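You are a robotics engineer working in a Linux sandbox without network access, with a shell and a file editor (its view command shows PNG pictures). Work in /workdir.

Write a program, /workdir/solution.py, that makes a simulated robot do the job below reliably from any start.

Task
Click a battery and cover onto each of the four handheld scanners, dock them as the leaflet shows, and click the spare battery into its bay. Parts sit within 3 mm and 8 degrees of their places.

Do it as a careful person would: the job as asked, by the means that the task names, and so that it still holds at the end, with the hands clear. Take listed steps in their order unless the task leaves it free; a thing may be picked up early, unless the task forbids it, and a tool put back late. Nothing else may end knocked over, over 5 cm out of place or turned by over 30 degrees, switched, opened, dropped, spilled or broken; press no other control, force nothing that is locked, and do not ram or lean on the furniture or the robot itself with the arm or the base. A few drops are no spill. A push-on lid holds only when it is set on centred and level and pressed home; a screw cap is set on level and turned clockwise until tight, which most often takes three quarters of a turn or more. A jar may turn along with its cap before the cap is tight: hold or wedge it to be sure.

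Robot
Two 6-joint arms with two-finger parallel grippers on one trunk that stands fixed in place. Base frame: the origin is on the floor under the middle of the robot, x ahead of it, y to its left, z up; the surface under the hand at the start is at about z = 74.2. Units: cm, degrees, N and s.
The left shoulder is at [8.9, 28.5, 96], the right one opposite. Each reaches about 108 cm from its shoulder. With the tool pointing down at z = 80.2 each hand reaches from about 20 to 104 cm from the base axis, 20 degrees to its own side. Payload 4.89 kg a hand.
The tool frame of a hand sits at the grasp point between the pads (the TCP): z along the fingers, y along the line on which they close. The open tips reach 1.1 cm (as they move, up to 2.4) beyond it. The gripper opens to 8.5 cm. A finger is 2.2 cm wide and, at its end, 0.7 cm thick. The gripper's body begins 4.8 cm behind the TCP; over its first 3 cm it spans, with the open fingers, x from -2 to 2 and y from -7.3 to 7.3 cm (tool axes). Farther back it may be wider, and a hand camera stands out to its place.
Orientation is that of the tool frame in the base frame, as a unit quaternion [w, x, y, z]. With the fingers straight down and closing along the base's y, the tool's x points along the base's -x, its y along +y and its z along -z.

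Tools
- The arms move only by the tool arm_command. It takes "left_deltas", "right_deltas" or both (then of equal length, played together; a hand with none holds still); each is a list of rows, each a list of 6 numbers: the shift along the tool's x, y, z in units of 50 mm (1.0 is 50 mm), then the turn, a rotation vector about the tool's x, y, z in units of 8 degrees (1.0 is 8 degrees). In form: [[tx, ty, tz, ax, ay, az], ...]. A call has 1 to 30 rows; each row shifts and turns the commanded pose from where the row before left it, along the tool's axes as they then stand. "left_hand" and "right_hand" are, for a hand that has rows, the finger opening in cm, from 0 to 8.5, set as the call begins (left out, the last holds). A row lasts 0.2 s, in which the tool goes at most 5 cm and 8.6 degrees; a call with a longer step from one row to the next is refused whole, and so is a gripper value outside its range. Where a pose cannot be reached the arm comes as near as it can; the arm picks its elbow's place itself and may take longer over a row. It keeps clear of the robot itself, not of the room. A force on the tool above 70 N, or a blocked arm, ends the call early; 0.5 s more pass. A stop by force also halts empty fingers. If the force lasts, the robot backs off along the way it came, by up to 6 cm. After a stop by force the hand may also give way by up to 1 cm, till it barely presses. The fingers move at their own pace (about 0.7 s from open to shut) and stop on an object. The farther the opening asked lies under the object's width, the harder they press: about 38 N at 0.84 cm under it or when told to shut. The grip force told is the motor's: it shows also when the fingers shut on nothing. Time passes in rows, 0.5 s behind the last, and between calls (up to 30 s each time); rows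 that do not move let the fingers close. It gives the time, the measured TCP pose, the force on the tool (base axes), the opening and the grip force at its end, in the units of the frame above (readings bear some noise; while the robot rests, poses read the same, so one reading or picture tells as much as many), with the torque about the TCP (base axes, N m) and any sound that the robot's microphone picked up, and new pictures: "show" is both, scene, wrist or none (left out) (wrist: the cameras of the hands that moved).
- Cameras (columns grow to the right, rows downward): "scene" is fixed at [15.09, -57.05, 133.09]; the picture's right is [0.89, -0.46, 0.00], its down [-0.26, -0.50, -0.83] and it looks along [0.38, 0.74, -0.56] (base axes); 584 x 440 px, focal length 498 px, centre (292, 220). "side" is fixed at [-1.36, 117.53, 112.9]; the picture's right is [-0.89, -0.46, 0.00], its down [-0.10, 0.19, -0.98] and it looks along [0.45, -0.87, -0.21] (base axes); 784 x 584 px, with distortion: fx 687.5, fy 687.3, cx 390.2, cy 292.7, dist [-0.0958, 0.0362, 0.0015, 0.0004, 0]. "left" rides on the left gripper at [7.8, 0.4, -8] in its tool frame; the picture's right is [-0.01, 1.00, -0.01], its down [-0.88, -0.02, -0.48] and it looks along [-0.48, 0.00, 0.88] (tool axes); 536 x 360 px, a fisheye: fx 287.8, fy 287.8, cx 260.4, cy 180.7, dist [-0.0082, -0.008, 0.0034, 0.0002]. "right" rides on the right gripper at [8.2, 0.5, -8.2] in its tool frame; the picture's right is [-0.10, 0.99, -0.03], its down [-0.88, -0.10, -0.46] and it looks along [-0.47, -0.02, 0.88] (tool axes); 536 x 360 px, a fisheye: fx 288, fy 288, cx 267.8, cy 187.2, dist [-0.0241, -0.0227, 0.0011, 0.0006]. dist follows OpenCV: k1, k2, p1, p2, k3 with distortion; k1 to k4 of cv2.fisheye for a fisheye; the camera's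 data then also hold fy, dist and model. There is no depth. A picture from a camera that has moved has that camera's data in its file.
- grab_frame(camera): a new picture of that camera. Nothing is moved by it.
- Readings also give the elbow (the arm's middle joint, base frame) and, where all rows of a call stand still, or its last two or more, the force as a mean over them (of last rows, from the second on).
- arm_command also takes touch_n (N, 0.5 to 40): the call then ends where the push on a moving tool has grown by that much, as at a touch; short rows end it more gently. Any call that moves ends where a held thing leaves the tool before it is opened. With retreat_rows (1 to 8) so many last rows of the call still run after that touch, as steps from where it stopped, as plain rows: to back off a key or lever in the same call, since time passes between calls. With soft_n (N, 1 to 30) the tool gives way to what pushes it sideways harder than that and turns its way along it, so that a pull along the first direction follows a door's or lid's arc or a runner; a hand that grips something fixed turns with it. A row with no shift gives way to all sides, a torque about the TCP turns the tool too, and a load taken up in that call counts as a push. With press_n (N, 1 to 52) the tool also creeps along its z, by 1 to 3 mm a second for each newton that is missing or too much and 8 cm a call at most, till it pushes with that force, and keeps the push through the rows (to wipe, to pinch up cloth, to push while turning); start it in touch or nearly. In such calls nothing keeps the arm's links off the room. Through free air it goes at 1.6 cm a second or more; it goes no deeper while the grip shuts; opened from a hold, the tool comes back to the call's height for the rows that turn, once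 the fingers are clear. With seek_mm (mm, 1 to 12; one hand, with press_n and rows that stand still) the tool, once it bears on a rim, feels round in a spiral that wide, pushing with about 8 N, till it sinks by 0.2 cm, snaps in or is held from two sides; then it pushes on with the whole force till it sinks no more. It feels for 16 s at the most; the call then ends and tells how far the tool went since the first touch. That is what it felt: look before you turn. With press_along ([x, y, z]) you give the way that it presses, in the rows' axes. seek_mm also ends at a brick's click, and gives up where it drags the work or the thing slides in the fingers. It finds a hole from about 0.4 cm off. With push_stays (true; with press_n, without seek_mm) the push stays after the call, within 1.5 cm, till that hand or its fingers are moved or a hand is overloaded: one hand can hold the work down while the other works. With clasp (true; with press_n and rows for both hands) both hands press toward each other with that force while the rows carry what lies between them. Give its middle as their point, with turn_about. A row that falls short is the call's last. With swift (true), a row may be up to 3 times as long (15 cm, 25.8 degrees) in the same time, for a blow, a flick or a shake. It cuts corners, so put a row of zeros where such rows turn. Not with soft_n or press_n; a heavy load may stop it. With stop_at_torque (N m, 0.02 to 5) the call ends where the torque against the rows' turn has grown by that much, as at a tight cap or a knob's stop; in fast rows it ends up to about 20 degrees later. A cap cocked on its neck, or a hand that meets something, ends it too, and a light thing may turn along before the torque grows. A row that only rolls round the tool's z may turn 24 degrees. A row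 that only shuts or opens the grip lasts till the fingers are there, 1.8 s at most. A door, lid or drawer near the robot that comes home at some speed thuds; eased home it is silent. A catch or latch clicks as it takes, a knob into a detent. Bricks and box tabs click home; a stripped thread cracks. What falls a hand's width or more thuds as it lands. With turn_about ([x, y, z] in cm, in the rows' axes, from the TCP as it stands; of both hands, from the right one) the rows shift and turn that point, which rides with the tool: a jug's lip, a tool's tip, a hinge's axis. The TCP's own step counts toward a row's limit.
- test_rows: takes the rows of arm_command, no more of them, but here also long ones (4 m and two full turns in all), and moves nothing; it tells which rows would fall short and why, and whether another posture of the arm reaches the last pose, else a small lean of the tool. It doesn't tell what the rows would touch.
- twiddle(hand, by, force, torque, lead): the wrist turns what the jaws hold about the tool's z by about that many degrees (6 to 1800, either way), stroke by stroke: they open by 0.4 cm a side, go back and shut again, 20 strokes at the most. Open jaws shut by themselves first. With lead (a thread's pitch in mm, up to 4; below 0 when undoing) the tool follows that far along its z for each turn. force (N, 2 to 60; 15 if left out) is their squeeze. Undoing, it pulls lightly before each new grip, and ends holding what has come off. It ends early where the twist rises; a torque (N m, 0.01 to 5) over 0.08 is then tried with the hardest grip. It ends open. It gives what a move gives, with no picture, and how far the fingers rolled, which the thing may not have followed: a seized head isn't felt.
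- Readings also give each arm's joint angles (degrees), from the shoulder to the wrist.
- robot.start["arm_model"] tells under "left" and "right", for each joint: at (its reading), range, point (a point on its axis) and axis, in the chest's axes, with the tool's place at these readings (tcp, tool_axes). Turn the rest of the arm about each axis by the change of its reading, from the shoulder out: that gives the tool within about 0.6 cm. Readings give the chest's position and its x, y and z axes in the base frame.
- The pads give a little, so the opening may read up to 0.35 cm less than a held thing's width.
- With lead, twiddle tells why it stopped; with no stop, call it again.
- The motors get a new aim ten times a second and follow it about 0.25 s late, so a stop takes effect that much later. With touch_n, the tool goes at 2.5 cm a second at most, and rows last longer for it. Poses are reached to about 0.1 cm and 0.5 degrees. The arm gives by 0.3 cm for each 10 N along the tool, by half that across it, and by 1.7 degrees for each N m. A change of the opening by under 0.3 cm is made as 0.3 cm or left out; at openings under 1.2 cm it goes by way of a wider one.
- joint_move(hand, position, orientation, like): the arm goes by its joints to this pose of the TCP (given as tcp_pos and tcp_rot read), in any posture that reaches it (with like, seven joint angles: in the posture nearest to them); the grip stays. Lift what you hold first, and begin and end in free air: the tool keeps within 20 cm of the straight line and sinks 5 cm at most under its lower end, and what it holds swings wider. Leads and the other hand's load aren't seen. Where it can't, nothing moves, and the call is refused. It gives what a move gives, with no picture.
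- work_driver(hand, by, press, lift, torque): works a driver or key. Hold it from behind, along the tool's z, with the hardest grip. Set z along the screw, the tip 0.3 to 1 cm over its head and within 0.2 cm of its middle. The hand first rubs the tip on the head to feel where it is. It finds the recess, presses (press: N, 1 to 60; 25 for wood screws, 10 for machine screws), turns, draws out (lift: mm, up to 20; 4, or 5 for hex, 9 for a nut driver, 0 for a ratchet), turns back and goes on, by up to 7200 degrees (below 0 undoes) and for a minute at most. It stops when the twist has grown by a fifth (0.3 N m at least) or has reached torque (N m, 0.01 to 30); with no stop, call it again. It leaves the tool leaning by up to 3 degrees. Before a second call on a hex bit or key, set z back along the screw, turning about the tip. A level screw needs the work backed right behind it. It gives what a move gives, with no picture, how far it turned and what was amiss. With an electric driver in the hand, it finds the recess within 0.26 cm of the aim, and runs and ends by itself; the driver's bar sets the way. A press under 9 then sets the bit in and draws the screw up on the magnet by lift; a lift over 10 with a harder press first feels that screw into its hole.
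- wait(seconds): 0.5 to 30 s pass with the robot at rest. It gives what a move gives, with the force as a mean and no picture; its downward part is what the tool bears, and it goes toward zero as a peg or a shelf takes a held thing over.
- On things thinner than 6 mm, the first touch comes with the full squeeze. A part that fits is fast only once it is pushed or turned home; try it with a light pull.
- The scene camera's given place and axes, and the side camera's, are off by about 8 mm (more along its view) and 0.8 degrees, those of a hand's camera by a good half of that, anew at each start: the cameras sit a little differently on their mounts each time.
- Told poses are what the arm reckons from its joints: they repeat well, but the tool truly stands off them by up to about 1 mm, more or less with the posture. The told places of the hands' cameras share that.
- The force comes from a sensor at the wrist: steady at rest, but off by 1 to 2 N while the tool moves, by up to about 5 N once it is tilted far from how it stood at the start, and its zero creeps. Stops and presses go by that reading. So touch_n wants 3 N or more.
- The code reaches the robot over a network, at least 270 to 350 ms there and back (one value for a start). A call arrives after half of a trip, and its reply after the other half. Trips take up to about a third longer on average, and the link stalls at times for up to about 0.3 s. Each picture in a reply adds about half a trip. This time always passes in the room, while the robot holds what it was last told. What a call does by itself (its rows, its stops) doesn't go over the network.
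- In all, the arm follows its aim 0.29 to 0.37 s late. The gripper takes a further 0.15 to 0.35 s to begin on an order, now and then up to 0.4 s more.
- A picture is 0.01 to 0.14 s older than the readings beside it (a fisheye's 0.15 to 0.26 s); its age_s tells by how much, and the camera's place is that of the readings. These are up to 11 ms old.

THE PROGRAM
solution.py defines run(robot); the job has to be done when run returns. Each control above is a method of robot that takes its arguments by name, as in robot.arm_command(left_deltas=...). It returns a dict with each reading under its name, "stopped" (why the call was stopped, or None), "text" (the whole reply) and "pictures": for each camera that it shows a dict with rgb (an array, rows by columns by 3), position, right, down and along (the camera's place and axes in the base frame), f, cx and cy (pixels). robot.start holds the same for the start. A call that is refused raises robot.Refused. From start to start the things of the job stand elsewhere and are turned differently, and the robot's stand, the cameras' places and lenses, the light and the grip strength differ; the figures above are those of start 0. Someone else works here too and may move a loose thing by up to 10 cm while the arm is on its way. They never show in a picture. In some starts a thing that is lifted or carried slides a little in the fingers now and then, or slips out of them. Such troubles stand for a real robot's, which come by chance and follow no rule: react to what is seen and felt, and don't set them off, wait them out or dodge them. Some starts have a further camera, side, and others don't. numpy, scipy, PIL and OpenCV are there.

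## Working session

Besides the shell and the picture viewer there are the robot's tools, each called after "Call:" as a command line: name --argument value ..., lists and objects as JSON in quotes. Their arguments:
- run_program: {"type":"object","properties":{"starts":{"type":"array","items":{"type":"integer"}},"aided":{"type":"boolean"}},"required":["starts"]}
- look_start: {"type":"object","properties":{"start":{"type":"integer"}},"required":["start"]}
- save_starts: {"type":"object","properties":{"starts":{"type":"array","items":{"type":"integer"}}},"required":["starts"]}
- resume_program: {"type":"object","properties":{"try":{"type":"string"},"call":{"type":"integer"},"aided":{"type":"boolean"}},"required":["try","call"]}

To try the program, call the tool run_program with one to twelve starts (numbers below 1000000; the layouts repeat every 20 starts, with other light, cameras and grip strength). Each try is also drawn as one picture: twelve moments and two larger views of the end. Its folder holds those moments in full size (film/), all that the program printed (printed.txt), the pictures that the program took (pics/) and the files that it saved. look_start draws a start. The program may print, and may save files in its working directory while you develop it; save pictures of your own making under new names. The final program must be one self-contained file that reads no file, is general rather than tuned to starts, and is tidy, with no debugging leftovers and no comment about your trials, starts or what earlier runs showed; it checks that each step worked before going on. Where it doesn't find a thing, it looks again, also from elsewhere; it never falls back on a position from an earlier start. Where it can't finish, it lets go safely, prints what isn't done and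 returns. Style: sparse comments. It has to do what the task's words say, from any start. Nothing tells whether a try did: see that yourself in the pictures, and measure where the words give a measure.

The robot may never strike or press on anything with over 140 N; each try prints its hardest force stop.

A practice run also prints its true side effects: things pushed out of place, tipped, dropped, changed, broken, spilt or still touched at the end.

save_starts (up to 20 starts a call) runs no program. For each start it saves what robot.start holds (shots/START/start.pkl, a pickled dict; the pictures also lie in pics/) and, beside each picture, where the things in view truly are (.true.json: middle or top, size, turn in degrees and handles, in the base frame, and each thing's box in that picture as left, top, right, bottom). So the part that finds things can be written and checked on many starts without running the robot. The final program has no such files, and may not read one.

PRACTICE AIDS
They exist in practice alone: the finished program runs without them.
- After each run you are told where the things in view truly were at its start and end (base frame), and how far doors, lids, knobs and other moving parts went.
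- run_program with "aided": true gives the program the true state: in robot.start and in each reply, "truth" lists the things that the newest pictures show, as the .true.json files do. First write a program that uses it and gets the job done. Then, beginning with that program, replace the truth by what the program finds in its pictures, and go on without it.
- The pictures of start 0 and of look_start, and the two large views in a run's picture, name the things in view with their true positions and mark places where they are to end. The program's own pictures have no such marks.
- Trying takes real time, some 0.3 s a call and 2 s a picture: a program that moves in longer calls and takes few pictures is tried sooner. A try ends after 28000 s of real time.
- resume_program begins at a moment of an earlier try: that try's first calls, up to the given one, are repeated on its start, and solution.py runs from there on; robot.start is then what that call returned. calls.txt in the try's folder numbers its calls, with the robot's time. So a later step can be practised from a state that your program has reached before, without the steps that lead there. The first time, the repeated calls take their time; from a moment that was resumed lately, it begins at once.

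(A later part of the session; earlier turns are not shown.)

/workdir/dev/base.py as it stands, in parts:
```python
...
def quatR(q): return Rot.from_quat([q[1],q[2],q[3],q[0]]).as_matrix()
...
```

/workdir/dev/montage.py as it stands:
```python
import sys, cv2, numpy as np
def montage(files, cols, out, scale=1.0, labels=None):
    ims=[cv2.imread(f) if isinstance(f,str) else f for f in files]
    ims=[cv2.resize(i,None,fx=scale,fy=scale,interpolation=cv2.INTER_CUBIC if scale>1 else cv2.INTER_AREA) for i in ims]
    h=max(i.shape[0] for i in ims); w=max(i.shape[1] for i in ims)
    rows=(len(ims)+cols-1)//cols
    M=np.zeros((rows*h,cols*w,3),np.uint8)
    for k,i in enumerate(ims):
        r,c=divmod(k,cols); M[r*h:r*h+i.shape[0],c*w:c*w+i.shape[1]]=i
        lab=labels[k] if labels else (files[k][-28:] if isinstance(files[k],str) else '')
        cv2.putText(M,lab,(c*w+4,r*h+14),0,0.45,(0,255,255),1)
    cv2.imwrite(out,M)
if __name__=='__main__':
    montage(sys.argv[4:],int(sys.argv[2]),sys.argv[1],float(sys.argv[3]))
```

View /workdir/tmp/m1.png

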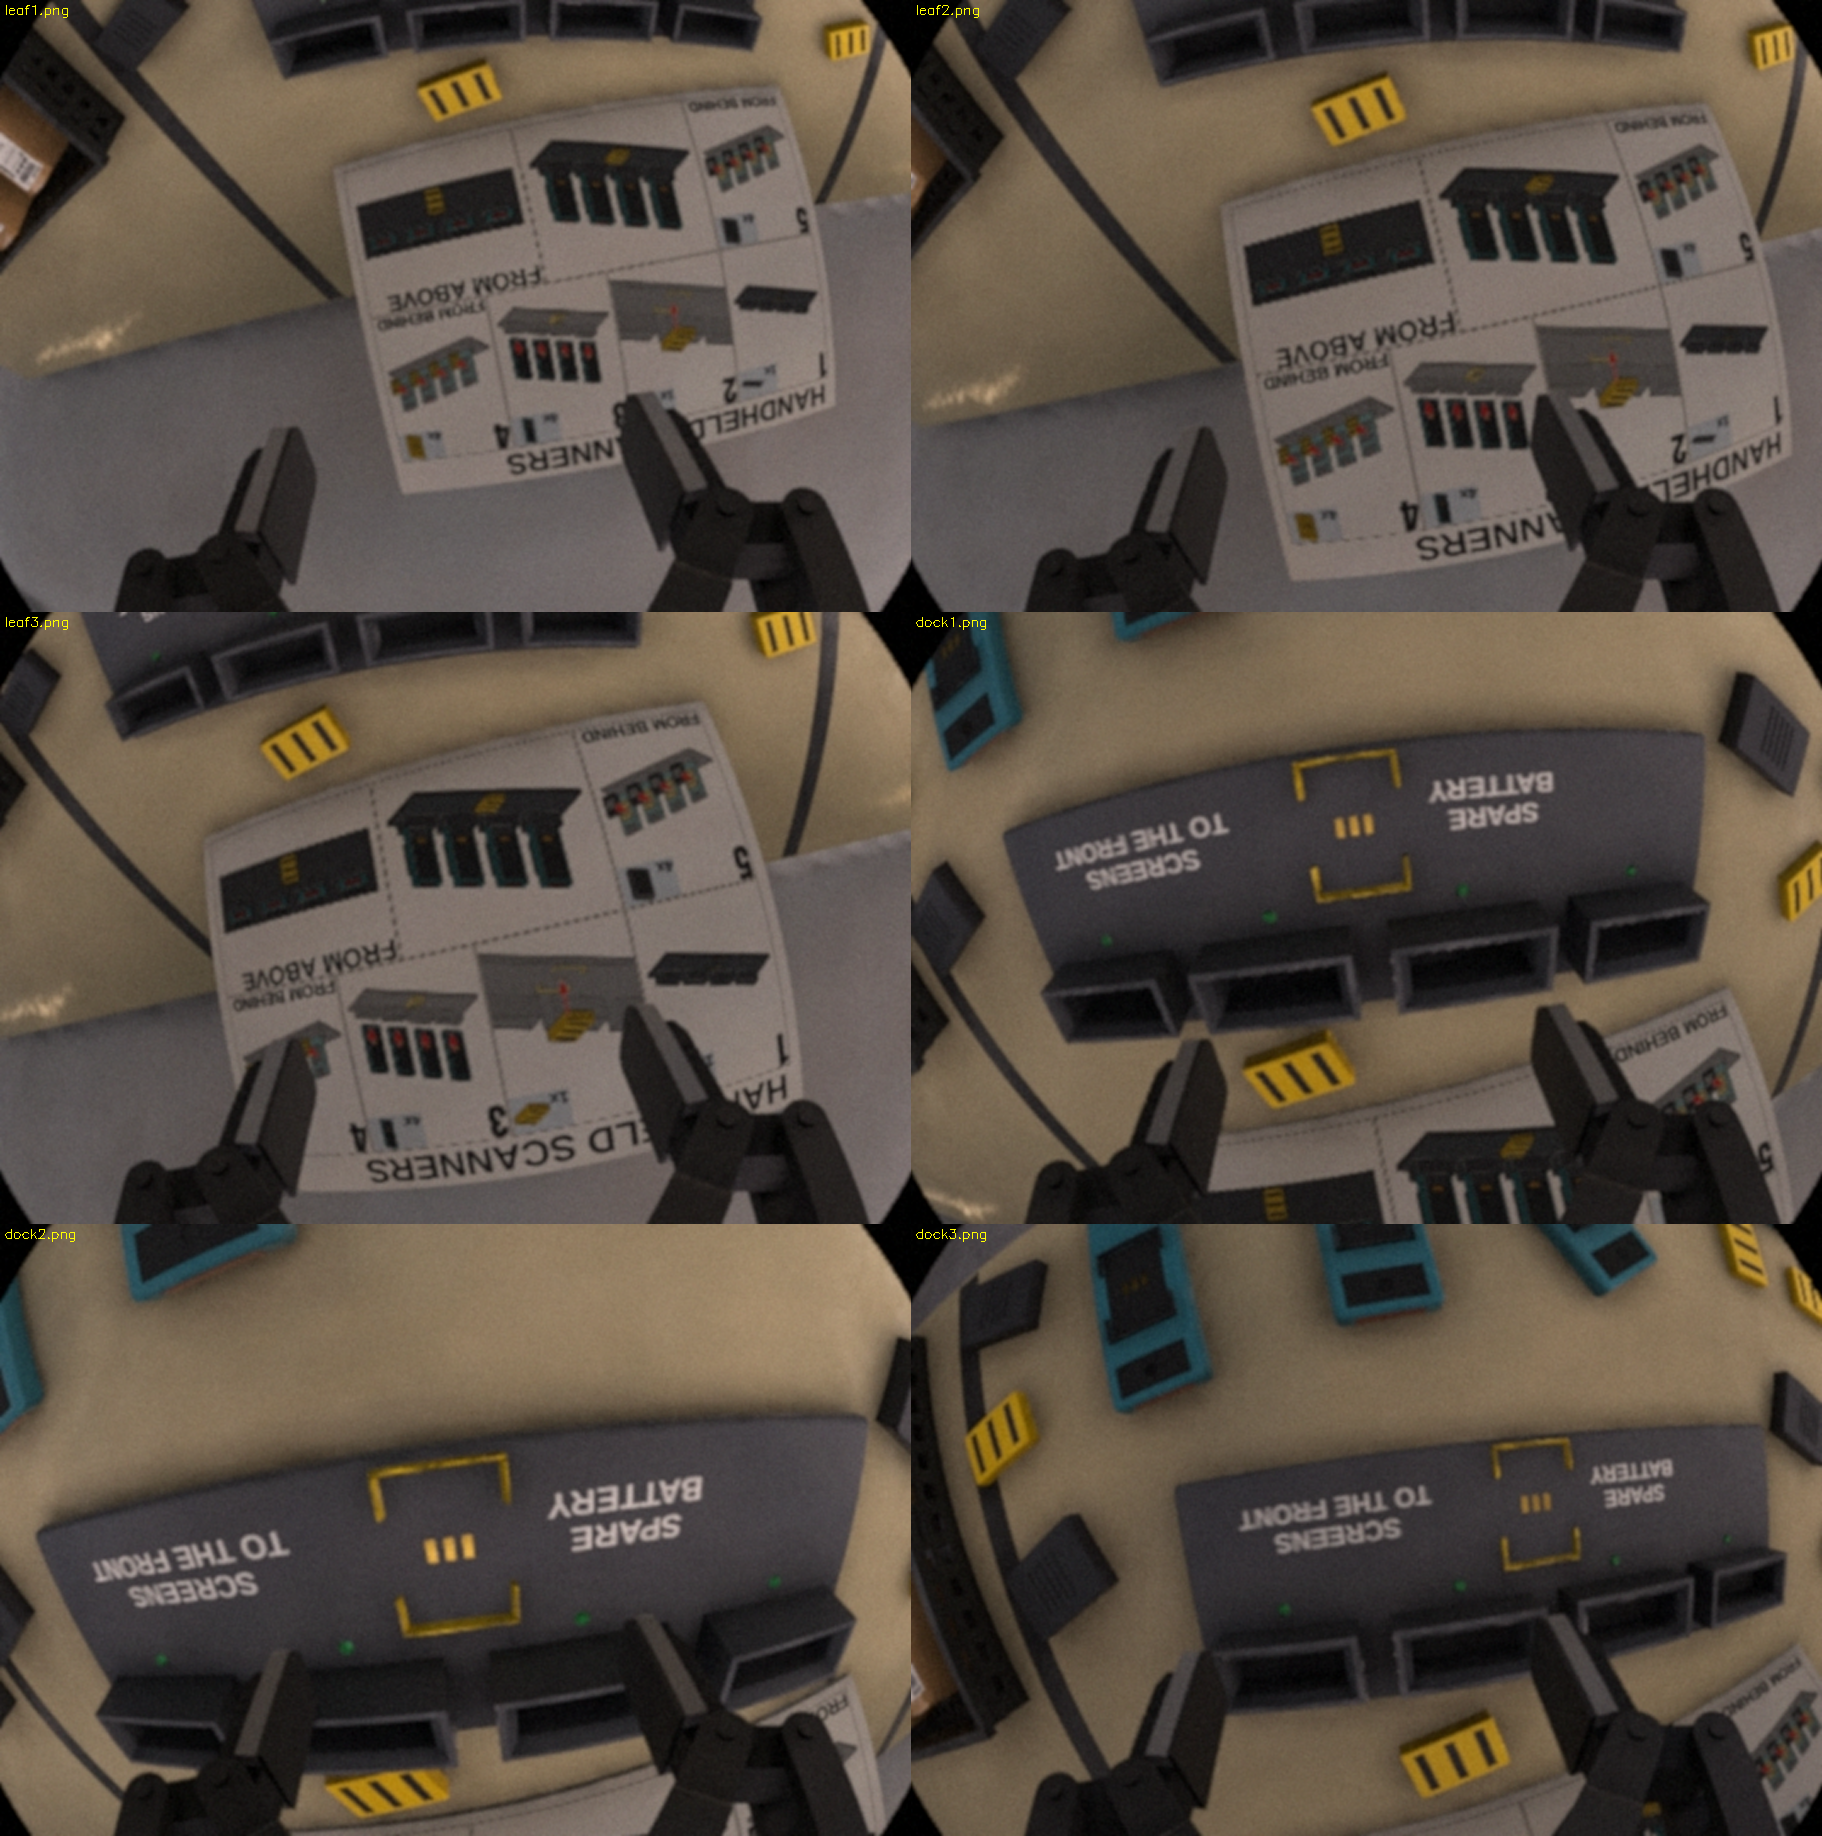

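View /workdir/tmp/m2.png

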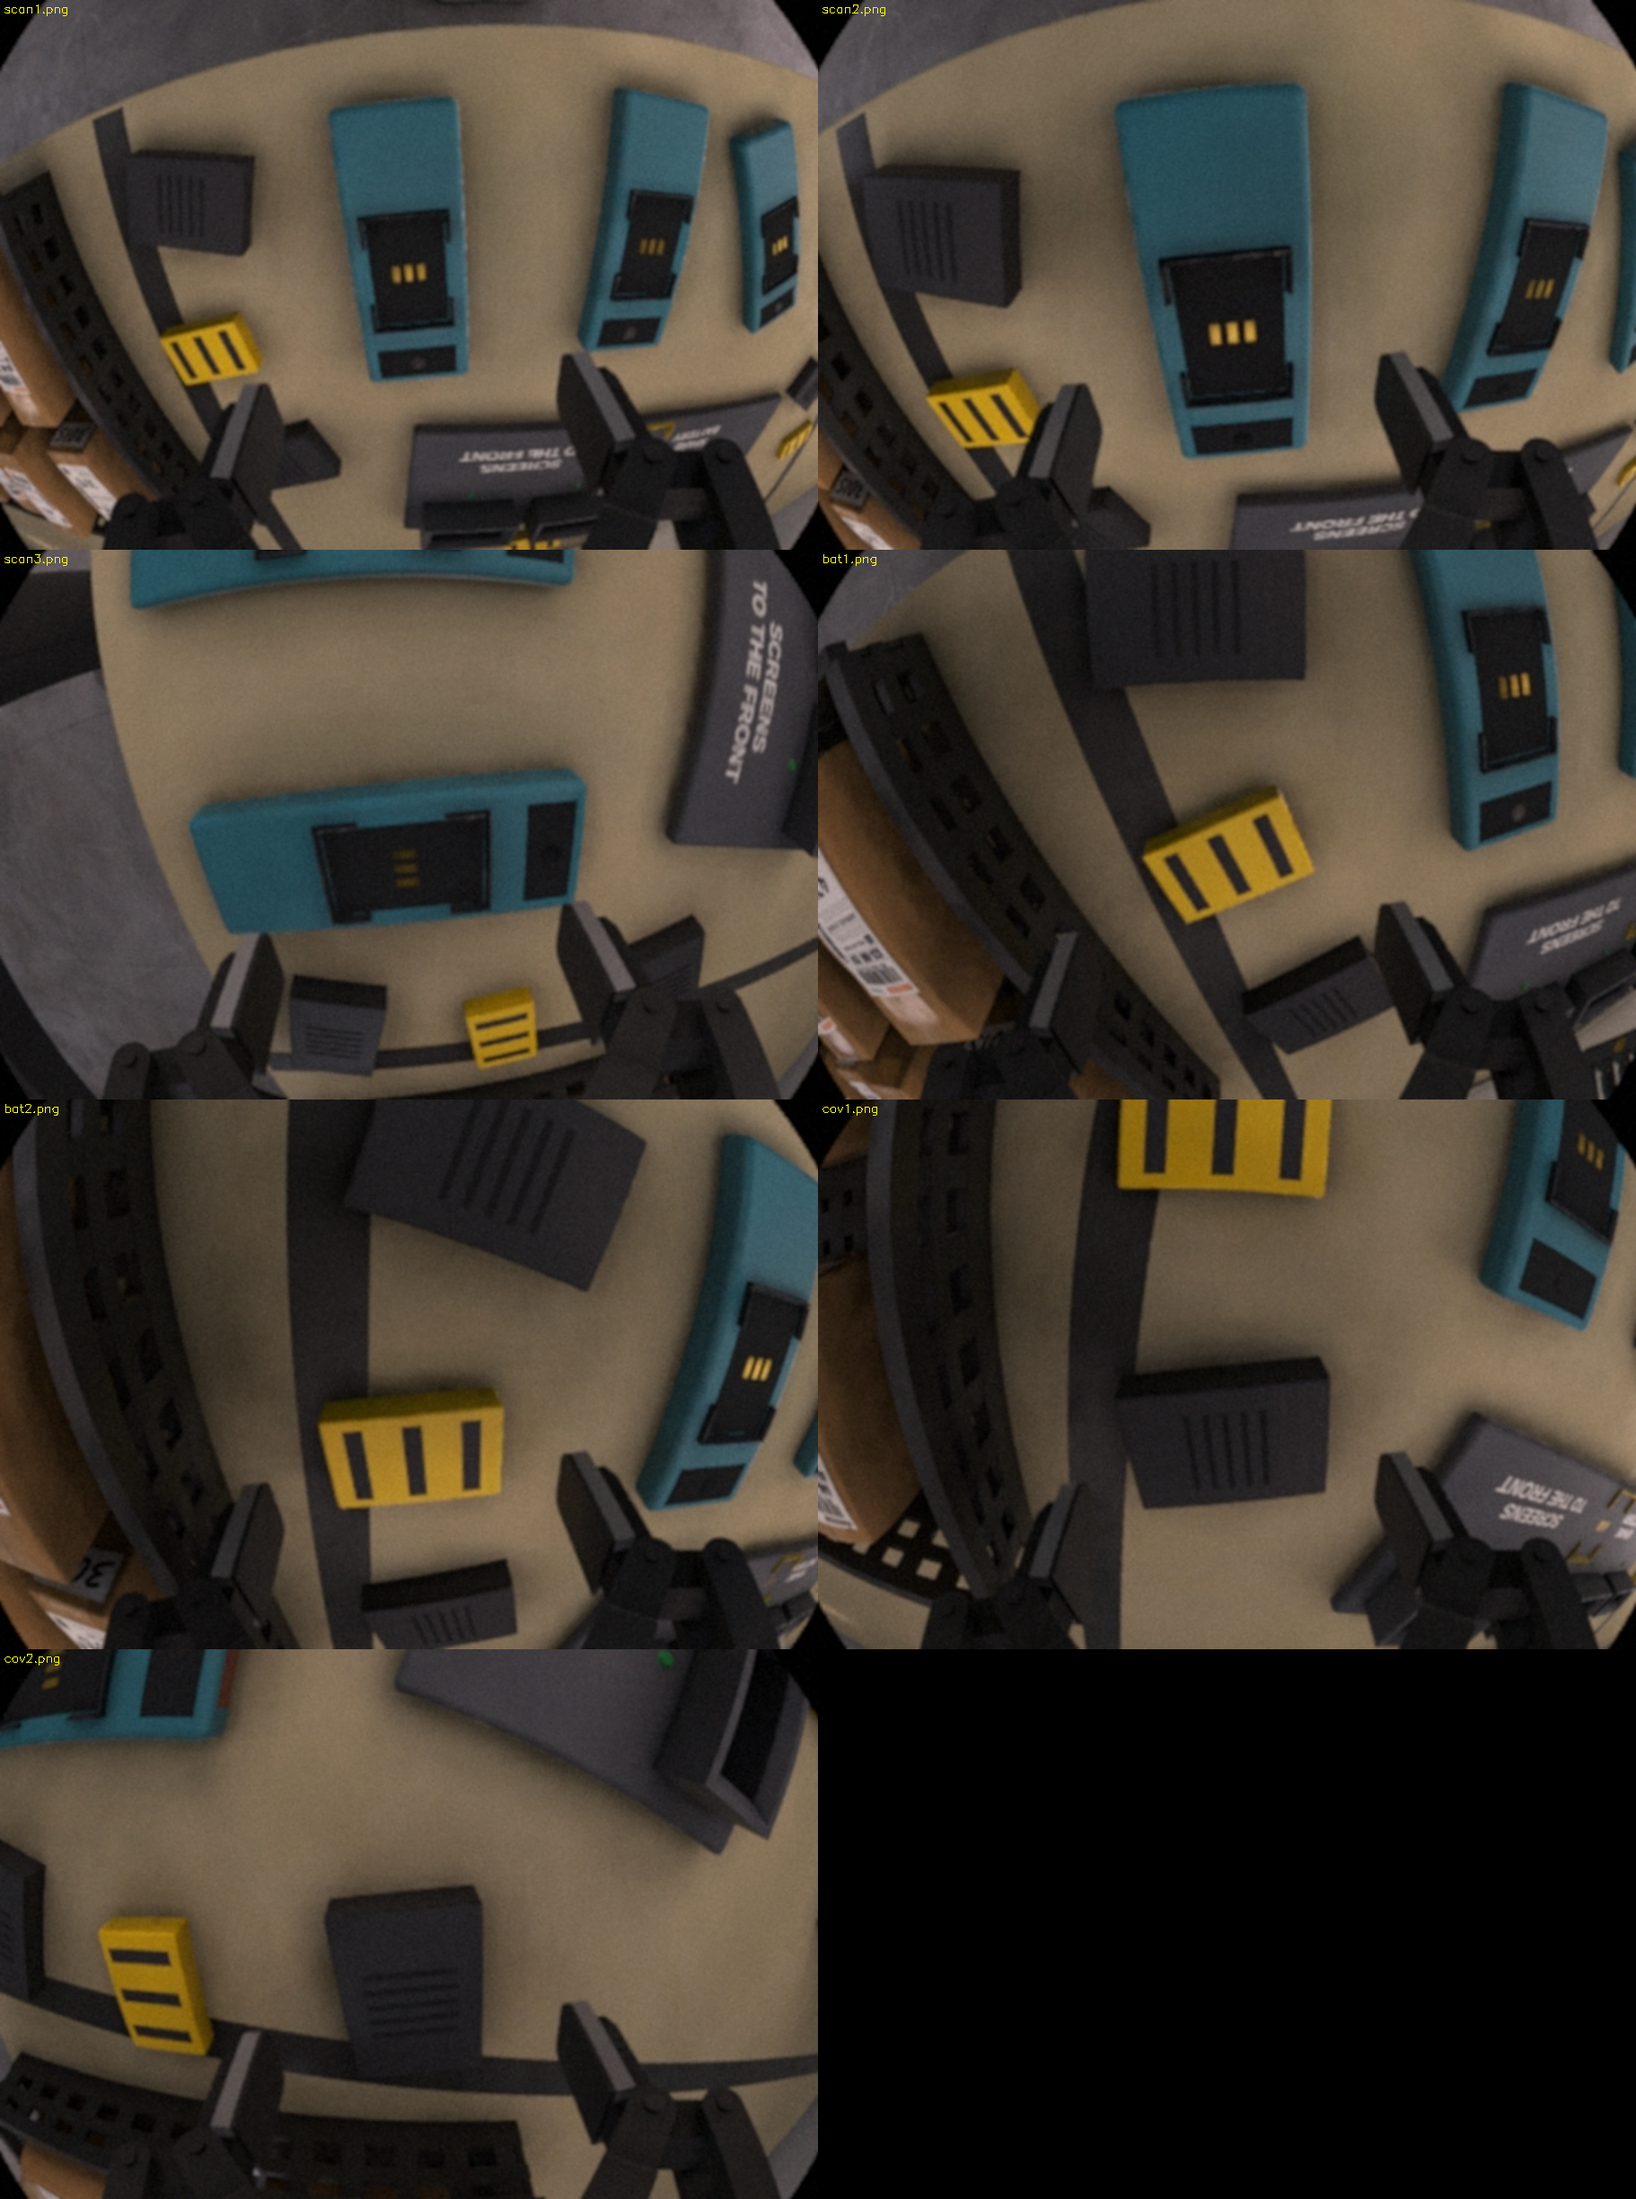

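```bash
cd /workdir; python3 - <<'E'
import pickle,sys,numpy as np
sys.path.insert(0,'dev')
from base import *
np.set_printoptions(precision=3,suppress=True,linewidth=200)
for s in range(20):
    d=pickle.load(open(f'shots/{s}/start.pkl','rb'))
    for h in('left','right'):
        p=d['pictures'][h]; R=quatR(d[h+'_tcp_rot']); t=np.array(d[h+'_tcp_pos'])
        print(s,h[0],p['rgb'].shape,p['f'],p['cx'],p['cy'],p.get('model'),p.get('dist'),R.T@(p['position']-t),R.T@p['along'],R.T@p['right'],d[h+'_tcp_rot'], d['arm_model'][h]['point'][0])
E
python3 dev/montage.py tmp/m1.png 4 0.9 $(for i in 1 2 3 4 5 6 7 8 9 10; do echo shots/$i/pics/000_right.png shots/$i/pics/000_left.png; done)
python3 dev/montage.py tmp/m2.png 4 0.9 $(for i in 11 12 13 14 15 16 17 18 19; do echo shots/$i/pics/000_right.png shots/$i/pics/000_left.png; done)
```

```text
0 l (360, 536, 3) 287.8 260.4 180.7 fisheye [-0.008 -0.008  0.003  0.   ] [ 7.75  0.46 -7.86] [-0.48   0.001  0.877] [-0.013  1.    -0.008] [0.0, 0.0, 1.0, 0.0] [6.0, 42.0, 0.0]
0 r (360, 536, 3) 288.0 267.8 187.2 fisheye [-0.024 -0.023  0.001  0.001] [ 8.24  0.4  -8.27] [-0.465 -0.02   0.885] [-0.101  0.995 -0.03 ] [0.0, 0.0, 1.0, 0.0] [6.0, -42.0, 0.0]
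1 l (360, 536, 3) 266.8 273.3 175.6 fisheye [ 0.003 -0.02   0.     0.   ] [ 8.41   0.233 -7.58 ] [-0.355 -0.008  0.935] [-0.044  0.999 -0.008] [0.0, 0.001, 1.0, 0.0] [6.0, 42.0, 0.0]
1 r (360, 536, 3) 280.9 278.7 182.6 fisheye [-0.032 -0.035  0.002 -0.   ] [ 8.18 -0.72 -7.85] [-0.379 -0.009  0.925] [-0.026  1.    -0.001] [0.0, 0.0, 1.0, 0.0] [6.0, -42.0, 0.0]
2 l (360, 536, 3) 257.2 269.7 183.1 fisheye [ 0.036 -0.019 -0.001  0.   ] [ 7.55   0.135 -7.68 ] [-0.445 -0.03   0.895] [-0.005  1.     0.031] [0.0, 0.001, 1.0, 0.0] [6.0, 42.0, 0.0]
2 r (360, 536, 3) 287.6 273.5 177.1 fisheye [-0.012 -0.009 -0.     0.   ] [ 8.09   0.036 -8.11 ] [-0.432 -0.004  0.902] [-0.087  0.995 -0.038] [0.0, 0.0, 1.0, 0.001] [6.0, -42.0, 0.0]
3 l (360, 536, 3) 276.2 272.2 179.9 fisheye [-0.029 -0.02   0.002  0.001] [ 8.06   0.295 -7.711] [-0.473  0.037  0.88 ] [-0.057  0.996 -0.073] [0.0, 0.0, 1.0, -0.001] [6.0, 42.0, 0.0]
3 r (360, 536, 3) 293.8 255.9 175.7 fisheye [-0.037 -0.022 -0.     0.   ] [ 8.44 -0.7  -8.16] [-0.412 -0.059  0.909] [-0.024  0.998  0.054] [0.0, 0.0, 1.0, 0.0] [6.0, -42.0, 0.0]
4 l (360, 536, 3) 282.5 275.3 181.6 fisheye [-0.007 -0.021  0.003 -0.   ] [ 8.35  -0.097 -8.02 ] [-0.374 -0.023  0.927] [0.005 1.    0.027] [0.0, 0.001, 1.0, 0.0] [6.0, 42.0, 0.0]
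4 r (360, 536, 3) 261.7 258.6 179.9 fisheye [ 0.043 -0.001 -0.001  0.001] [ 7.674 -0.005 -7.795] [-0.436 -0.054  0.899] [0.05  0.995 0.084] [0.001, 0.001, 1.0, 0.0] [6.0, -42.0, 0.0]
5 l (360, 536, 3) 275.3 257.8 183.4 fisheye [-0.035 -0.004  0.001  0.001] [ 7.75 -0.17 -7.57] [-0.444 -0.017  0.896] [-0.051  0.999 -0.007] [0.0, 0.0, 1.0, 0.0] [6.0, 42.0, 0.0]
5 r (360, 536, 3) 257.5 278.1 184.6 fisheye [ 0.028 -0.02  -0.     0.   ] [ 8.065 -0.564 -7.906] [-0.424  0.062  0.904] [ 0.077  0.996 -0.032] [0.001, -0.001, 1.0, 0.0] [6.0, -42.0, 0.0]
6 l (360, 536, 3) 278.3 267.0 186.6 fisheye [ 0.015 -0.015 -0.     0.001] [ 8.23 -0.02 -7.68] [-0.497  0.051  0.866] [ 0.081  0.997 -0.013] [0.0, 0.0, 1.0, 0.0] [6.0, 42.0, 0.0]
6 r (360, 536, 3) 288.8 277.7 179.2 fisheye [-0.007 -0.002  0.002  0.   ] [ 7.535 -0.4   -7.675] [-0.375  0.023  0.927] [0.093 0.996 0.013] [-0.001, 0.0, 1.0, 0.0] [6.0, -42.0, 0.0]
7 l (360, 536, 3) 274.8 271.0 176.9 fisheye [-0.018 -0.036  0.001  0.   ] [ 7.615  0.36  -7.745] [-0.362 -0.059  0.93 ] [0.001 0.998 0.063] [0.001, 0.0, 1.0, 0.0] [6.0, 42.0, 0.0]
7 r (360, 536, 3) 269.2 279.0 177.6 fisheye [ 0.023 -0.024 -0.002  0.001] [ 8.27  -0.017 -8.09 ] [-0.454  0.059  0.889] [ 0.066  0.997 -0.032] [0.0, 0.001, 1.0, 0.0] [6.0, -42.0, 0.0]
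8 l (360, 536, 3) 280.9 267.2 181.2 fisheye [ 0.007 -0.027 -0.     0.001] [ 8.01  -0.056 -8.21 ] [-0.397 -0.051  0.916] [0.042 0.996 0.074] [0.0, 0.001, 1.0, 0.0] [6.0, 42.0, 0.0]
8 r (360, 536, 3) 260.5 262.9 179.2 fisheye [-0.004 -0.007  0.     0.001] [ 8.18 -0.47 -8.08] [-0.434  0.063  0.899] [-0.045  0.995 -0.091] [0.0, 0.0, 1.0, 0.0] [6.0, -42.0, 0.0]
9 l (360, 536, 3) 290.5 272.9 181.4 fisheye [ 0.017 -0.028  0.002  0.001] [ 7.76 -0.61 -7.87] [-0.426 -0.068  0.902] [0.063 0.993 0.104] [0.0, 0.0, 1.0, 0.0] [6.0, 42.0, 0.0]
9 r (360, 536, 3) 271.1 267.5 180.6 fisheye [ 0.018 -0.011 -0.002  0.   ] [ 8.296  0.016 -8.113] [-0.396  0.025  0.918] [ 0.033  0.999 -0.013] [-0.001, 0.0, 1.0, 0.001] [6.0, -42.0, 0.0]
10 l (360, 536, 3) 263.5 253.8 169.4 fisheye [ 0.023 -0.028 -0.001  0.   ] [ 7.86 -0.4  -8.04] [-0.501  0.008  0.865] [0.076 0.997 0.034] [0.0, 0.0, 1.0, 0.0] [6.0, 42.0, 0.0]
10 r (360, 536, 3) 264.2 268.4 178.3 fisheye [-0.001 -0.016  0.003  0.   ] [ 7.521 -0.201 -7.95 ] [-0.362  0.065  0.93 ] [ 0.03   0.998 -0.057] [0.0, -0.003, 1.0, -0.001] [6.0, -42.0, 0.0]
11 l (360, 536, 3) 290.6 263.5 176.0 fisheye [-0.006  0.001  0.001 -0.   ] [ 8.273 -0.567 -7.717] [-0.498  0.029  0.866] [0.086 0.996 0.016] [0.001, 0.001, 1.0, 0.0] [6.0, 42.0, 0.0]
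11 r (360, 536, 3) 283.0 273.3 181.8 fisheye [ 0.002 -0.008  0.002  0.   ] [ 8.49 -0.68 -8.19] [-0.36  -0.005  0.933] [-0.015  1.     0.   ] [0.0, 0.0, 1.0, 0.0] [6.0, -42.0, 0.0]
12 l (360, 536, 3) 268.5 266.3 174.2 fisheye [ 0.019 -0.004  0.004 -0.   ] [ 7.93 -0.56 -7.85] [-0.466 -0.023  0.884] [-0.007  1.     0.023] [0.0, 0.0, 1.0, 0.0] [6.0, 42.0, 0.0]
12 r (360, 536, 3) 293.8 284.1 176.1 fisheye [-0.033  0.001 -0.003  0.   ] [ 7.855 -0.01  -7.684] [-0.355 -0.058  0.933] [-0.023  0.998  0.053] [-0.001, 0.0, 1.0, 0.0] [6.0, -42.0, 0.0]
13 l (360, 536, 3) 274.2 258.6 174.9 fisheye [ 0.004 -0.011 -0.001  0.001] [ 8.27  -0.354 -7.821] [-0.421 -0.041  0.906] [0.018 0.998 0.054] [0.0, 0.0, 1.0, 0.001] [6.0, 42.0, 0.0]
13 r (360, 536, 3) 283.0 267.1 178.2 fisheye [-0.018 -0.028 -0.002  0.   ] [ 7.571  0.335 -7.98 ] [-0.4    0.039  0.916] [-0.023  0.998 -0.052] [0.0, 0.001, 1.0, 0.0] [6.0, -42.0, 0.0]
14 l (360, 536, 3) 280.4 269.7 169.9 fisheye [-0.024 -0.012  0.001  0.001] [ 8.09  0.48 -7.77] [-0.41   0.025  0.912] [0.083 0.997 0.01 ] [0.0, 0.0, 1.0, 0.0] [6.0, 42.0, 0.0]
14 r (360, 536, 3) 278.4 270.0 180.8 fisheye [-0.023 -0.023 -0.     0.001] [ 7.61  0.27 -8.03] [-0.412 -0.009  0.911] [-0.078  0.997 -0.026] [0.0, 0.0, 1.0, 0.0] [6.0, -42.0, 0.0]
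15 l (360, 536, 3) 295.1 269.2 181.8 fisheye [-0.027 -0.014  0.002  0.   ] [ 8.41  0.36 -7.96] [-0.377 -0.029  0.926] [0.035 0.998 0.046] [0.0, 0.0, 1.0, 0.0] [6.0, 42.0, 0.0]
15 r (360, 536, 3) 295.0 258.0 183.8 fisheye [-0.041 -0.017 -0.004 -0.   ] [ 7.775 -0.396 -7.794] [-0.441  0.055  0.896] [-0.036  0.996 -0.079] [-0.001, 0.001, 1.0, 0.0] [6.0, -42.0, 0.0]
16 l (360, 536, 3) 274.8 258.7 183.0 fisheye [-0.039 -0.01   0.001  0.001] [ 8.01 -0.19 -7.55] [-0.427 -0.025  0.904] [0.012 0.999 0.033] [0.0, 0.0, 1.0, 0.0] [6.0, 42.0, 0.0]
16 r (360, 536, 3) 281.2 272.3 182.5 fisheye [-0.027 -0.009  0.002  0.001] [ 8.014  0.    -8.226] [-0.364  0.026  0.931] [ 0.066  0.998 -0.002] [0.001, 0.0, 1.0, 0.0] [6.0, -42.0, 0.0]
17 l (360, 536, 3) 280.4 258.7 177.4 fisheye [-0.008 -0.021  0.001  0.002] [ 7.926  0.65  -7.774] [-0.457 -0.024  0.889] [0.077 0.995 0.066] [-0.001, 0.0, 1.0, 0.0] [6.0, 42.0, 0.0]
17 r (360, 536, 3) 289.9 261.4 177.0 fisheye [-0.006 -0.032  0.001  0.001] [ 8.291  0.503 -7.7  ] [-0.375  0.063  0.925] [ 0.043  0.998 -0.05 ] [0.0, 0.001, 1.0, 0.0] [6.0, -42.0, 0.0]
18 l (360, 536, 3) 249.9 271.5 182.3 fisheye [ 0.053 -0.005  0.002  0.001] [ 7.595  0.04  -7.615] [-0.447 -0.012  0.894] [-0.05   0.999 -0.011] [0.001, 0.0, 1.0, 0.0] [6.0, 42.0, 0.0]
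18 r (360, 536, 3) 279.8 263.7 177.2 fisheye [-0.006 -0.016  0.001  0.001] [ 7.83  0.19 -8.13] [-0.441  0.033  0.897] [0.084 0.996 0.005] [0.0, 0.0, 1.0, 0.0] [6.0, -42.0, 0.0]
19 l (360, 536, 3) 286.3 272.8 182.9 fisheye [-0.014 -0.015  0.001  0.   ] [ 7.731  0.655 -8.2  ] [-0.363  0.065  0.93 ] [ 0.083  0.996 -0.037] [0.0, 0.001, 1.0, 0.0] [6.0, 42.0, 0.0]
19 r (360, 536, 3) 280.0 251.9 186.2 fisheye [ 0.024 -0.024  0.     0.001] [ 7.65  -0.045 -8.32 ] [-0.456  0.033  0.889] [0.08  0.997 0.004] [0.0, 0.001, 1.0, 0.0] [6.0, -42.0, 0.0]
```

View /workdir/tmp/m1.png

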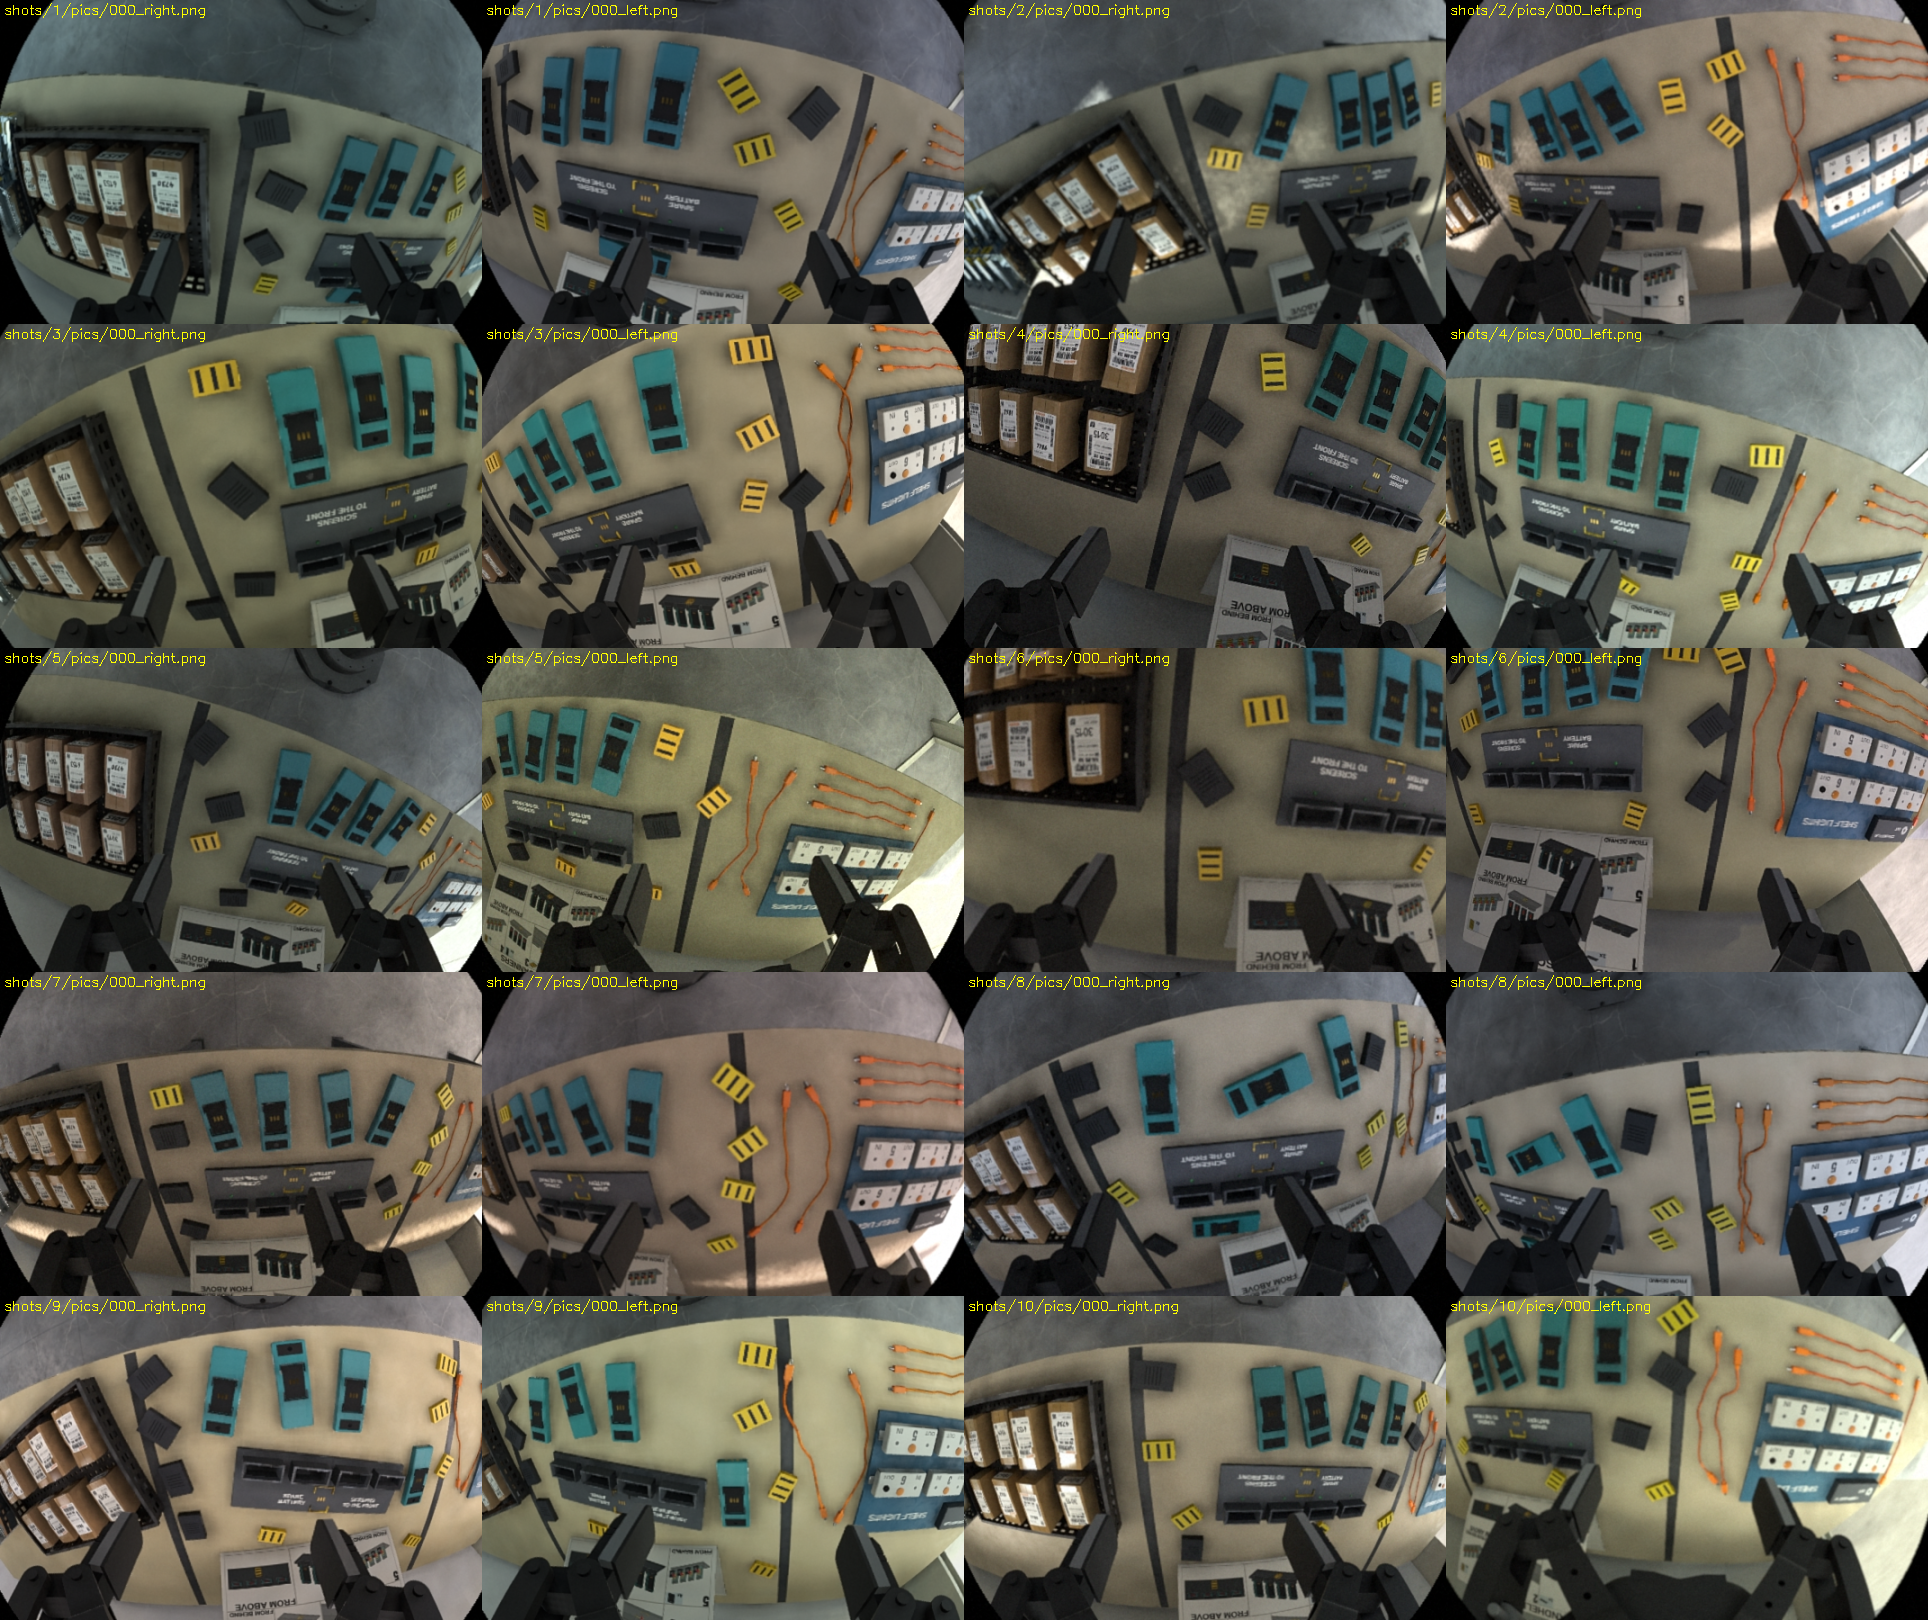

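View /workdir/tmp/m2.png

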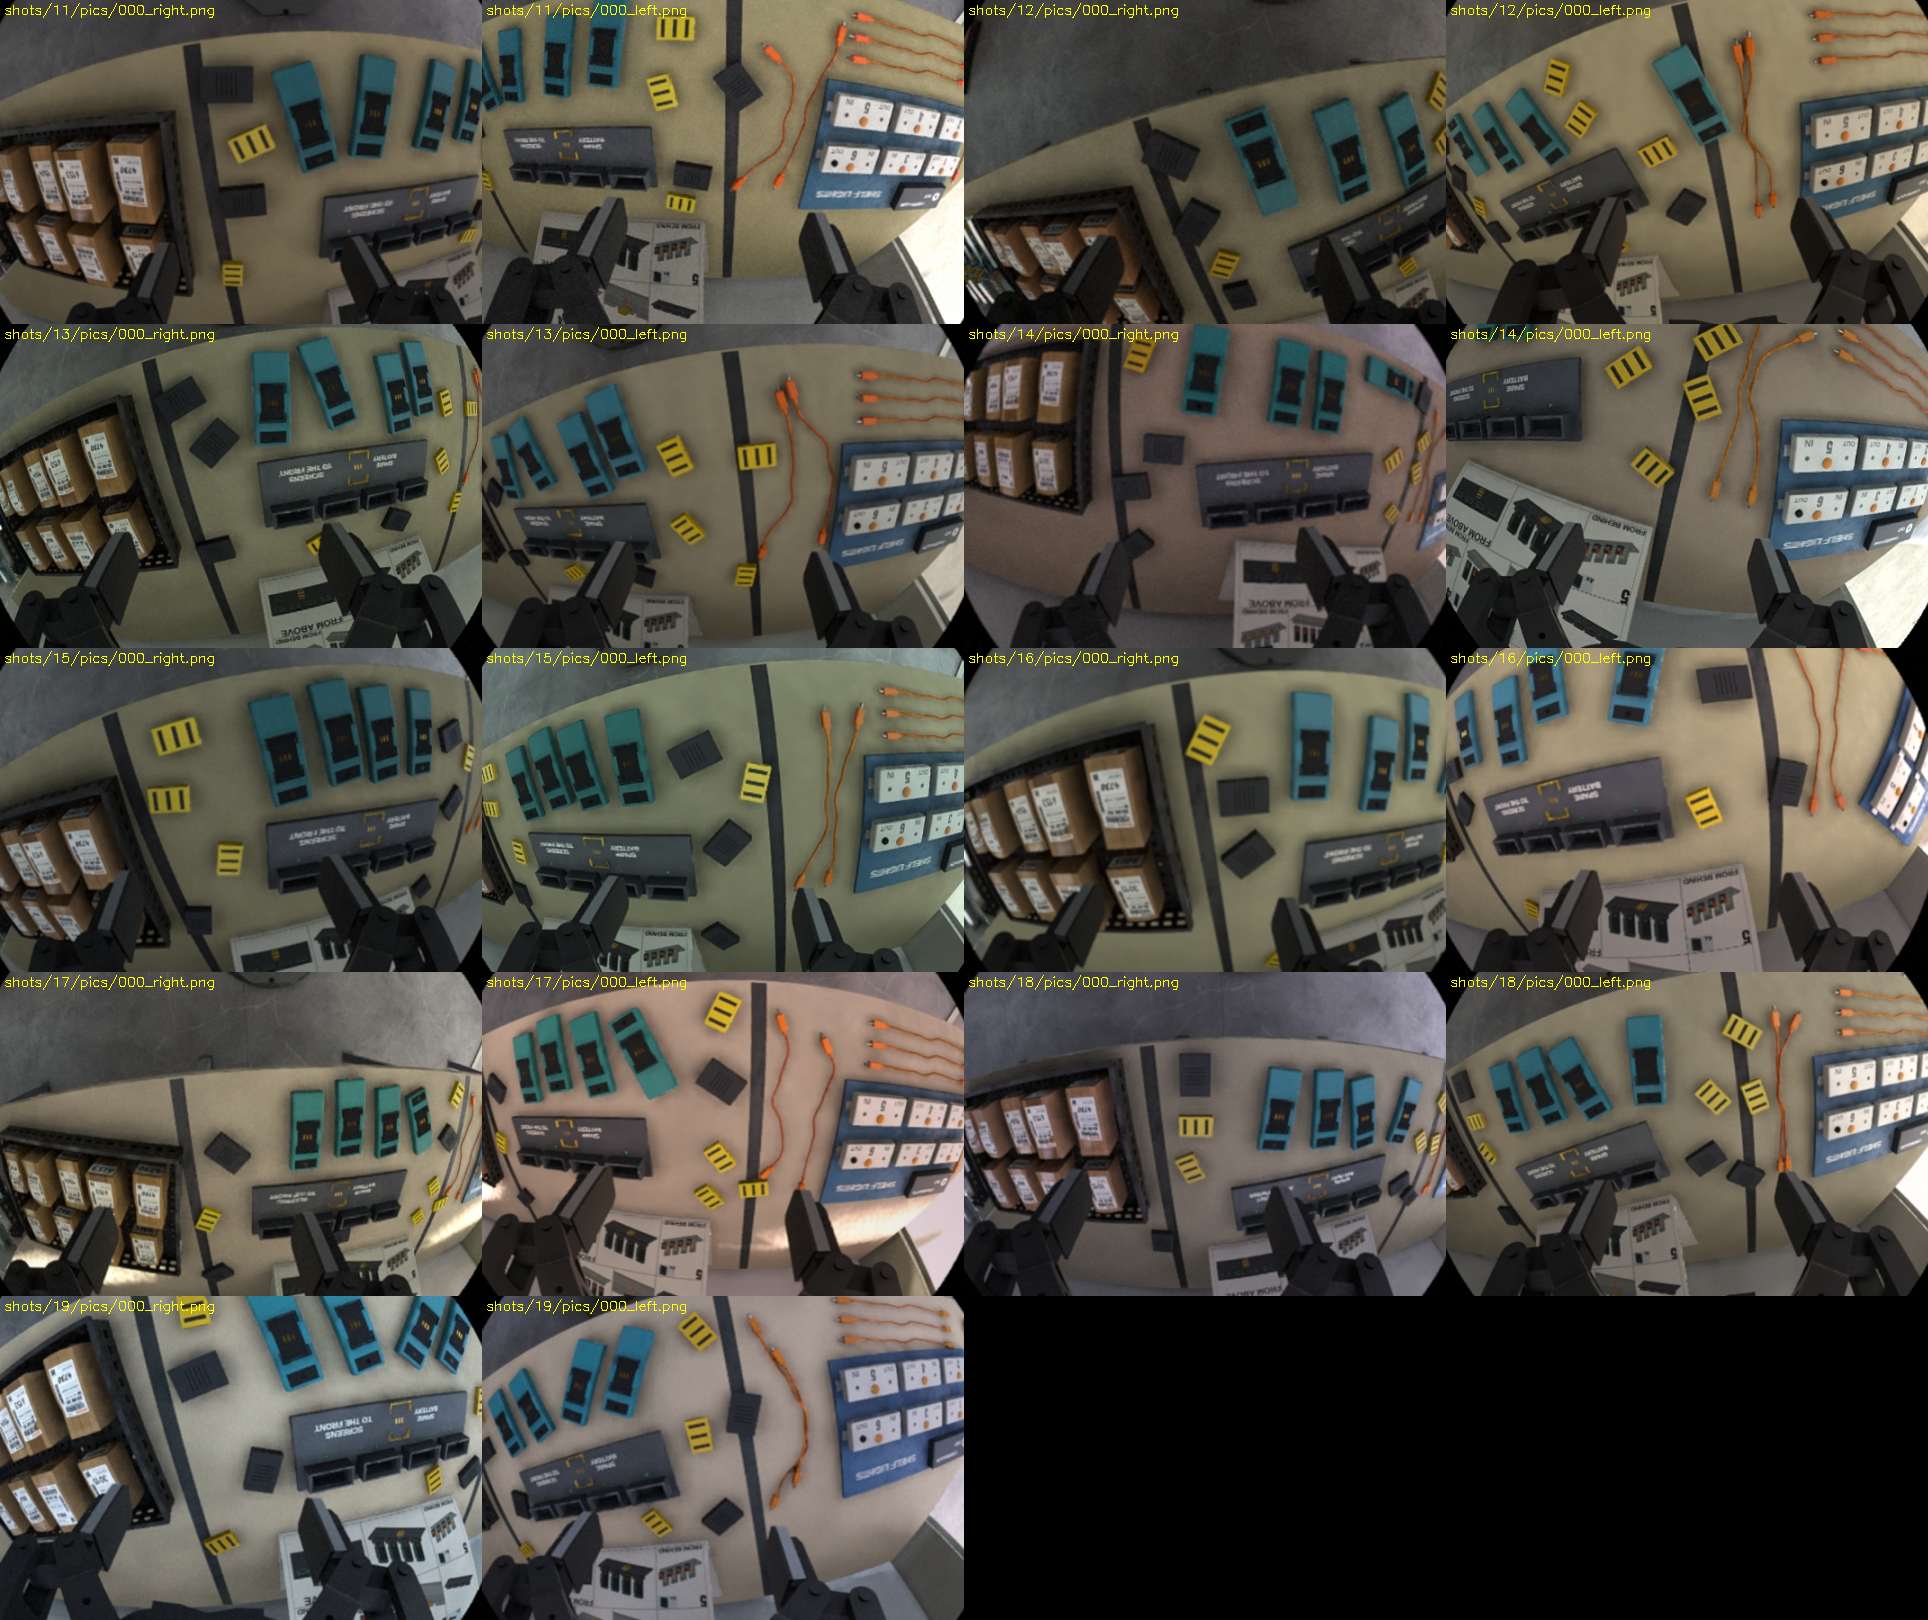

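Call:
look_start --start 9

```text
clock: 0.0
left_tcp_pos: [48.71, 36.86, 108.68]
left_tcp_rot: [0.0, 0.0, 1.0, 0.0]
left_wrist_force: [0.0, 0.0, 0.0]
left_torque: [0.0, 0.0, 0.0]
left_opening: 8.51
left_grip_force: 0.0
left_joint angles: [-11.3, -10.8, 0.0, 107.9, 97.1, 90.0, -11.3]
left_elbow: [-1.7, 39.81, 137.71]
right_tcp_pos: [55.62, -6.88, 106.74]
right_tcp_rot: [-0.001, 0.0, 1.0, 0.001]
right_wrist_force: [0.0, 0.0, 0.0]
right_torque: [0.0, 0.0, 0.0]
right_opening: 8.51
right_grip_force: 0.0
right_joint angles: [22.5, 14.5, 0.0, 84.6, 99.0, 89.9, 22.5]
right_elbow: [15.61, -37.29, 137.19]
chest position: [0.0, 0.0, 96.02]
chest axes: [[1.0, 0.0004, 0.0], [-0.0004, 1.0, 0.0], [0.0, 0.0, 1.0]]
pictures: runs/003_start9/pics/000_scene.png, runs/003_start9/pics/000_right.png, runs/003_start9/pics/000_left.png, runs/003_start9/pics/000_side.png
```

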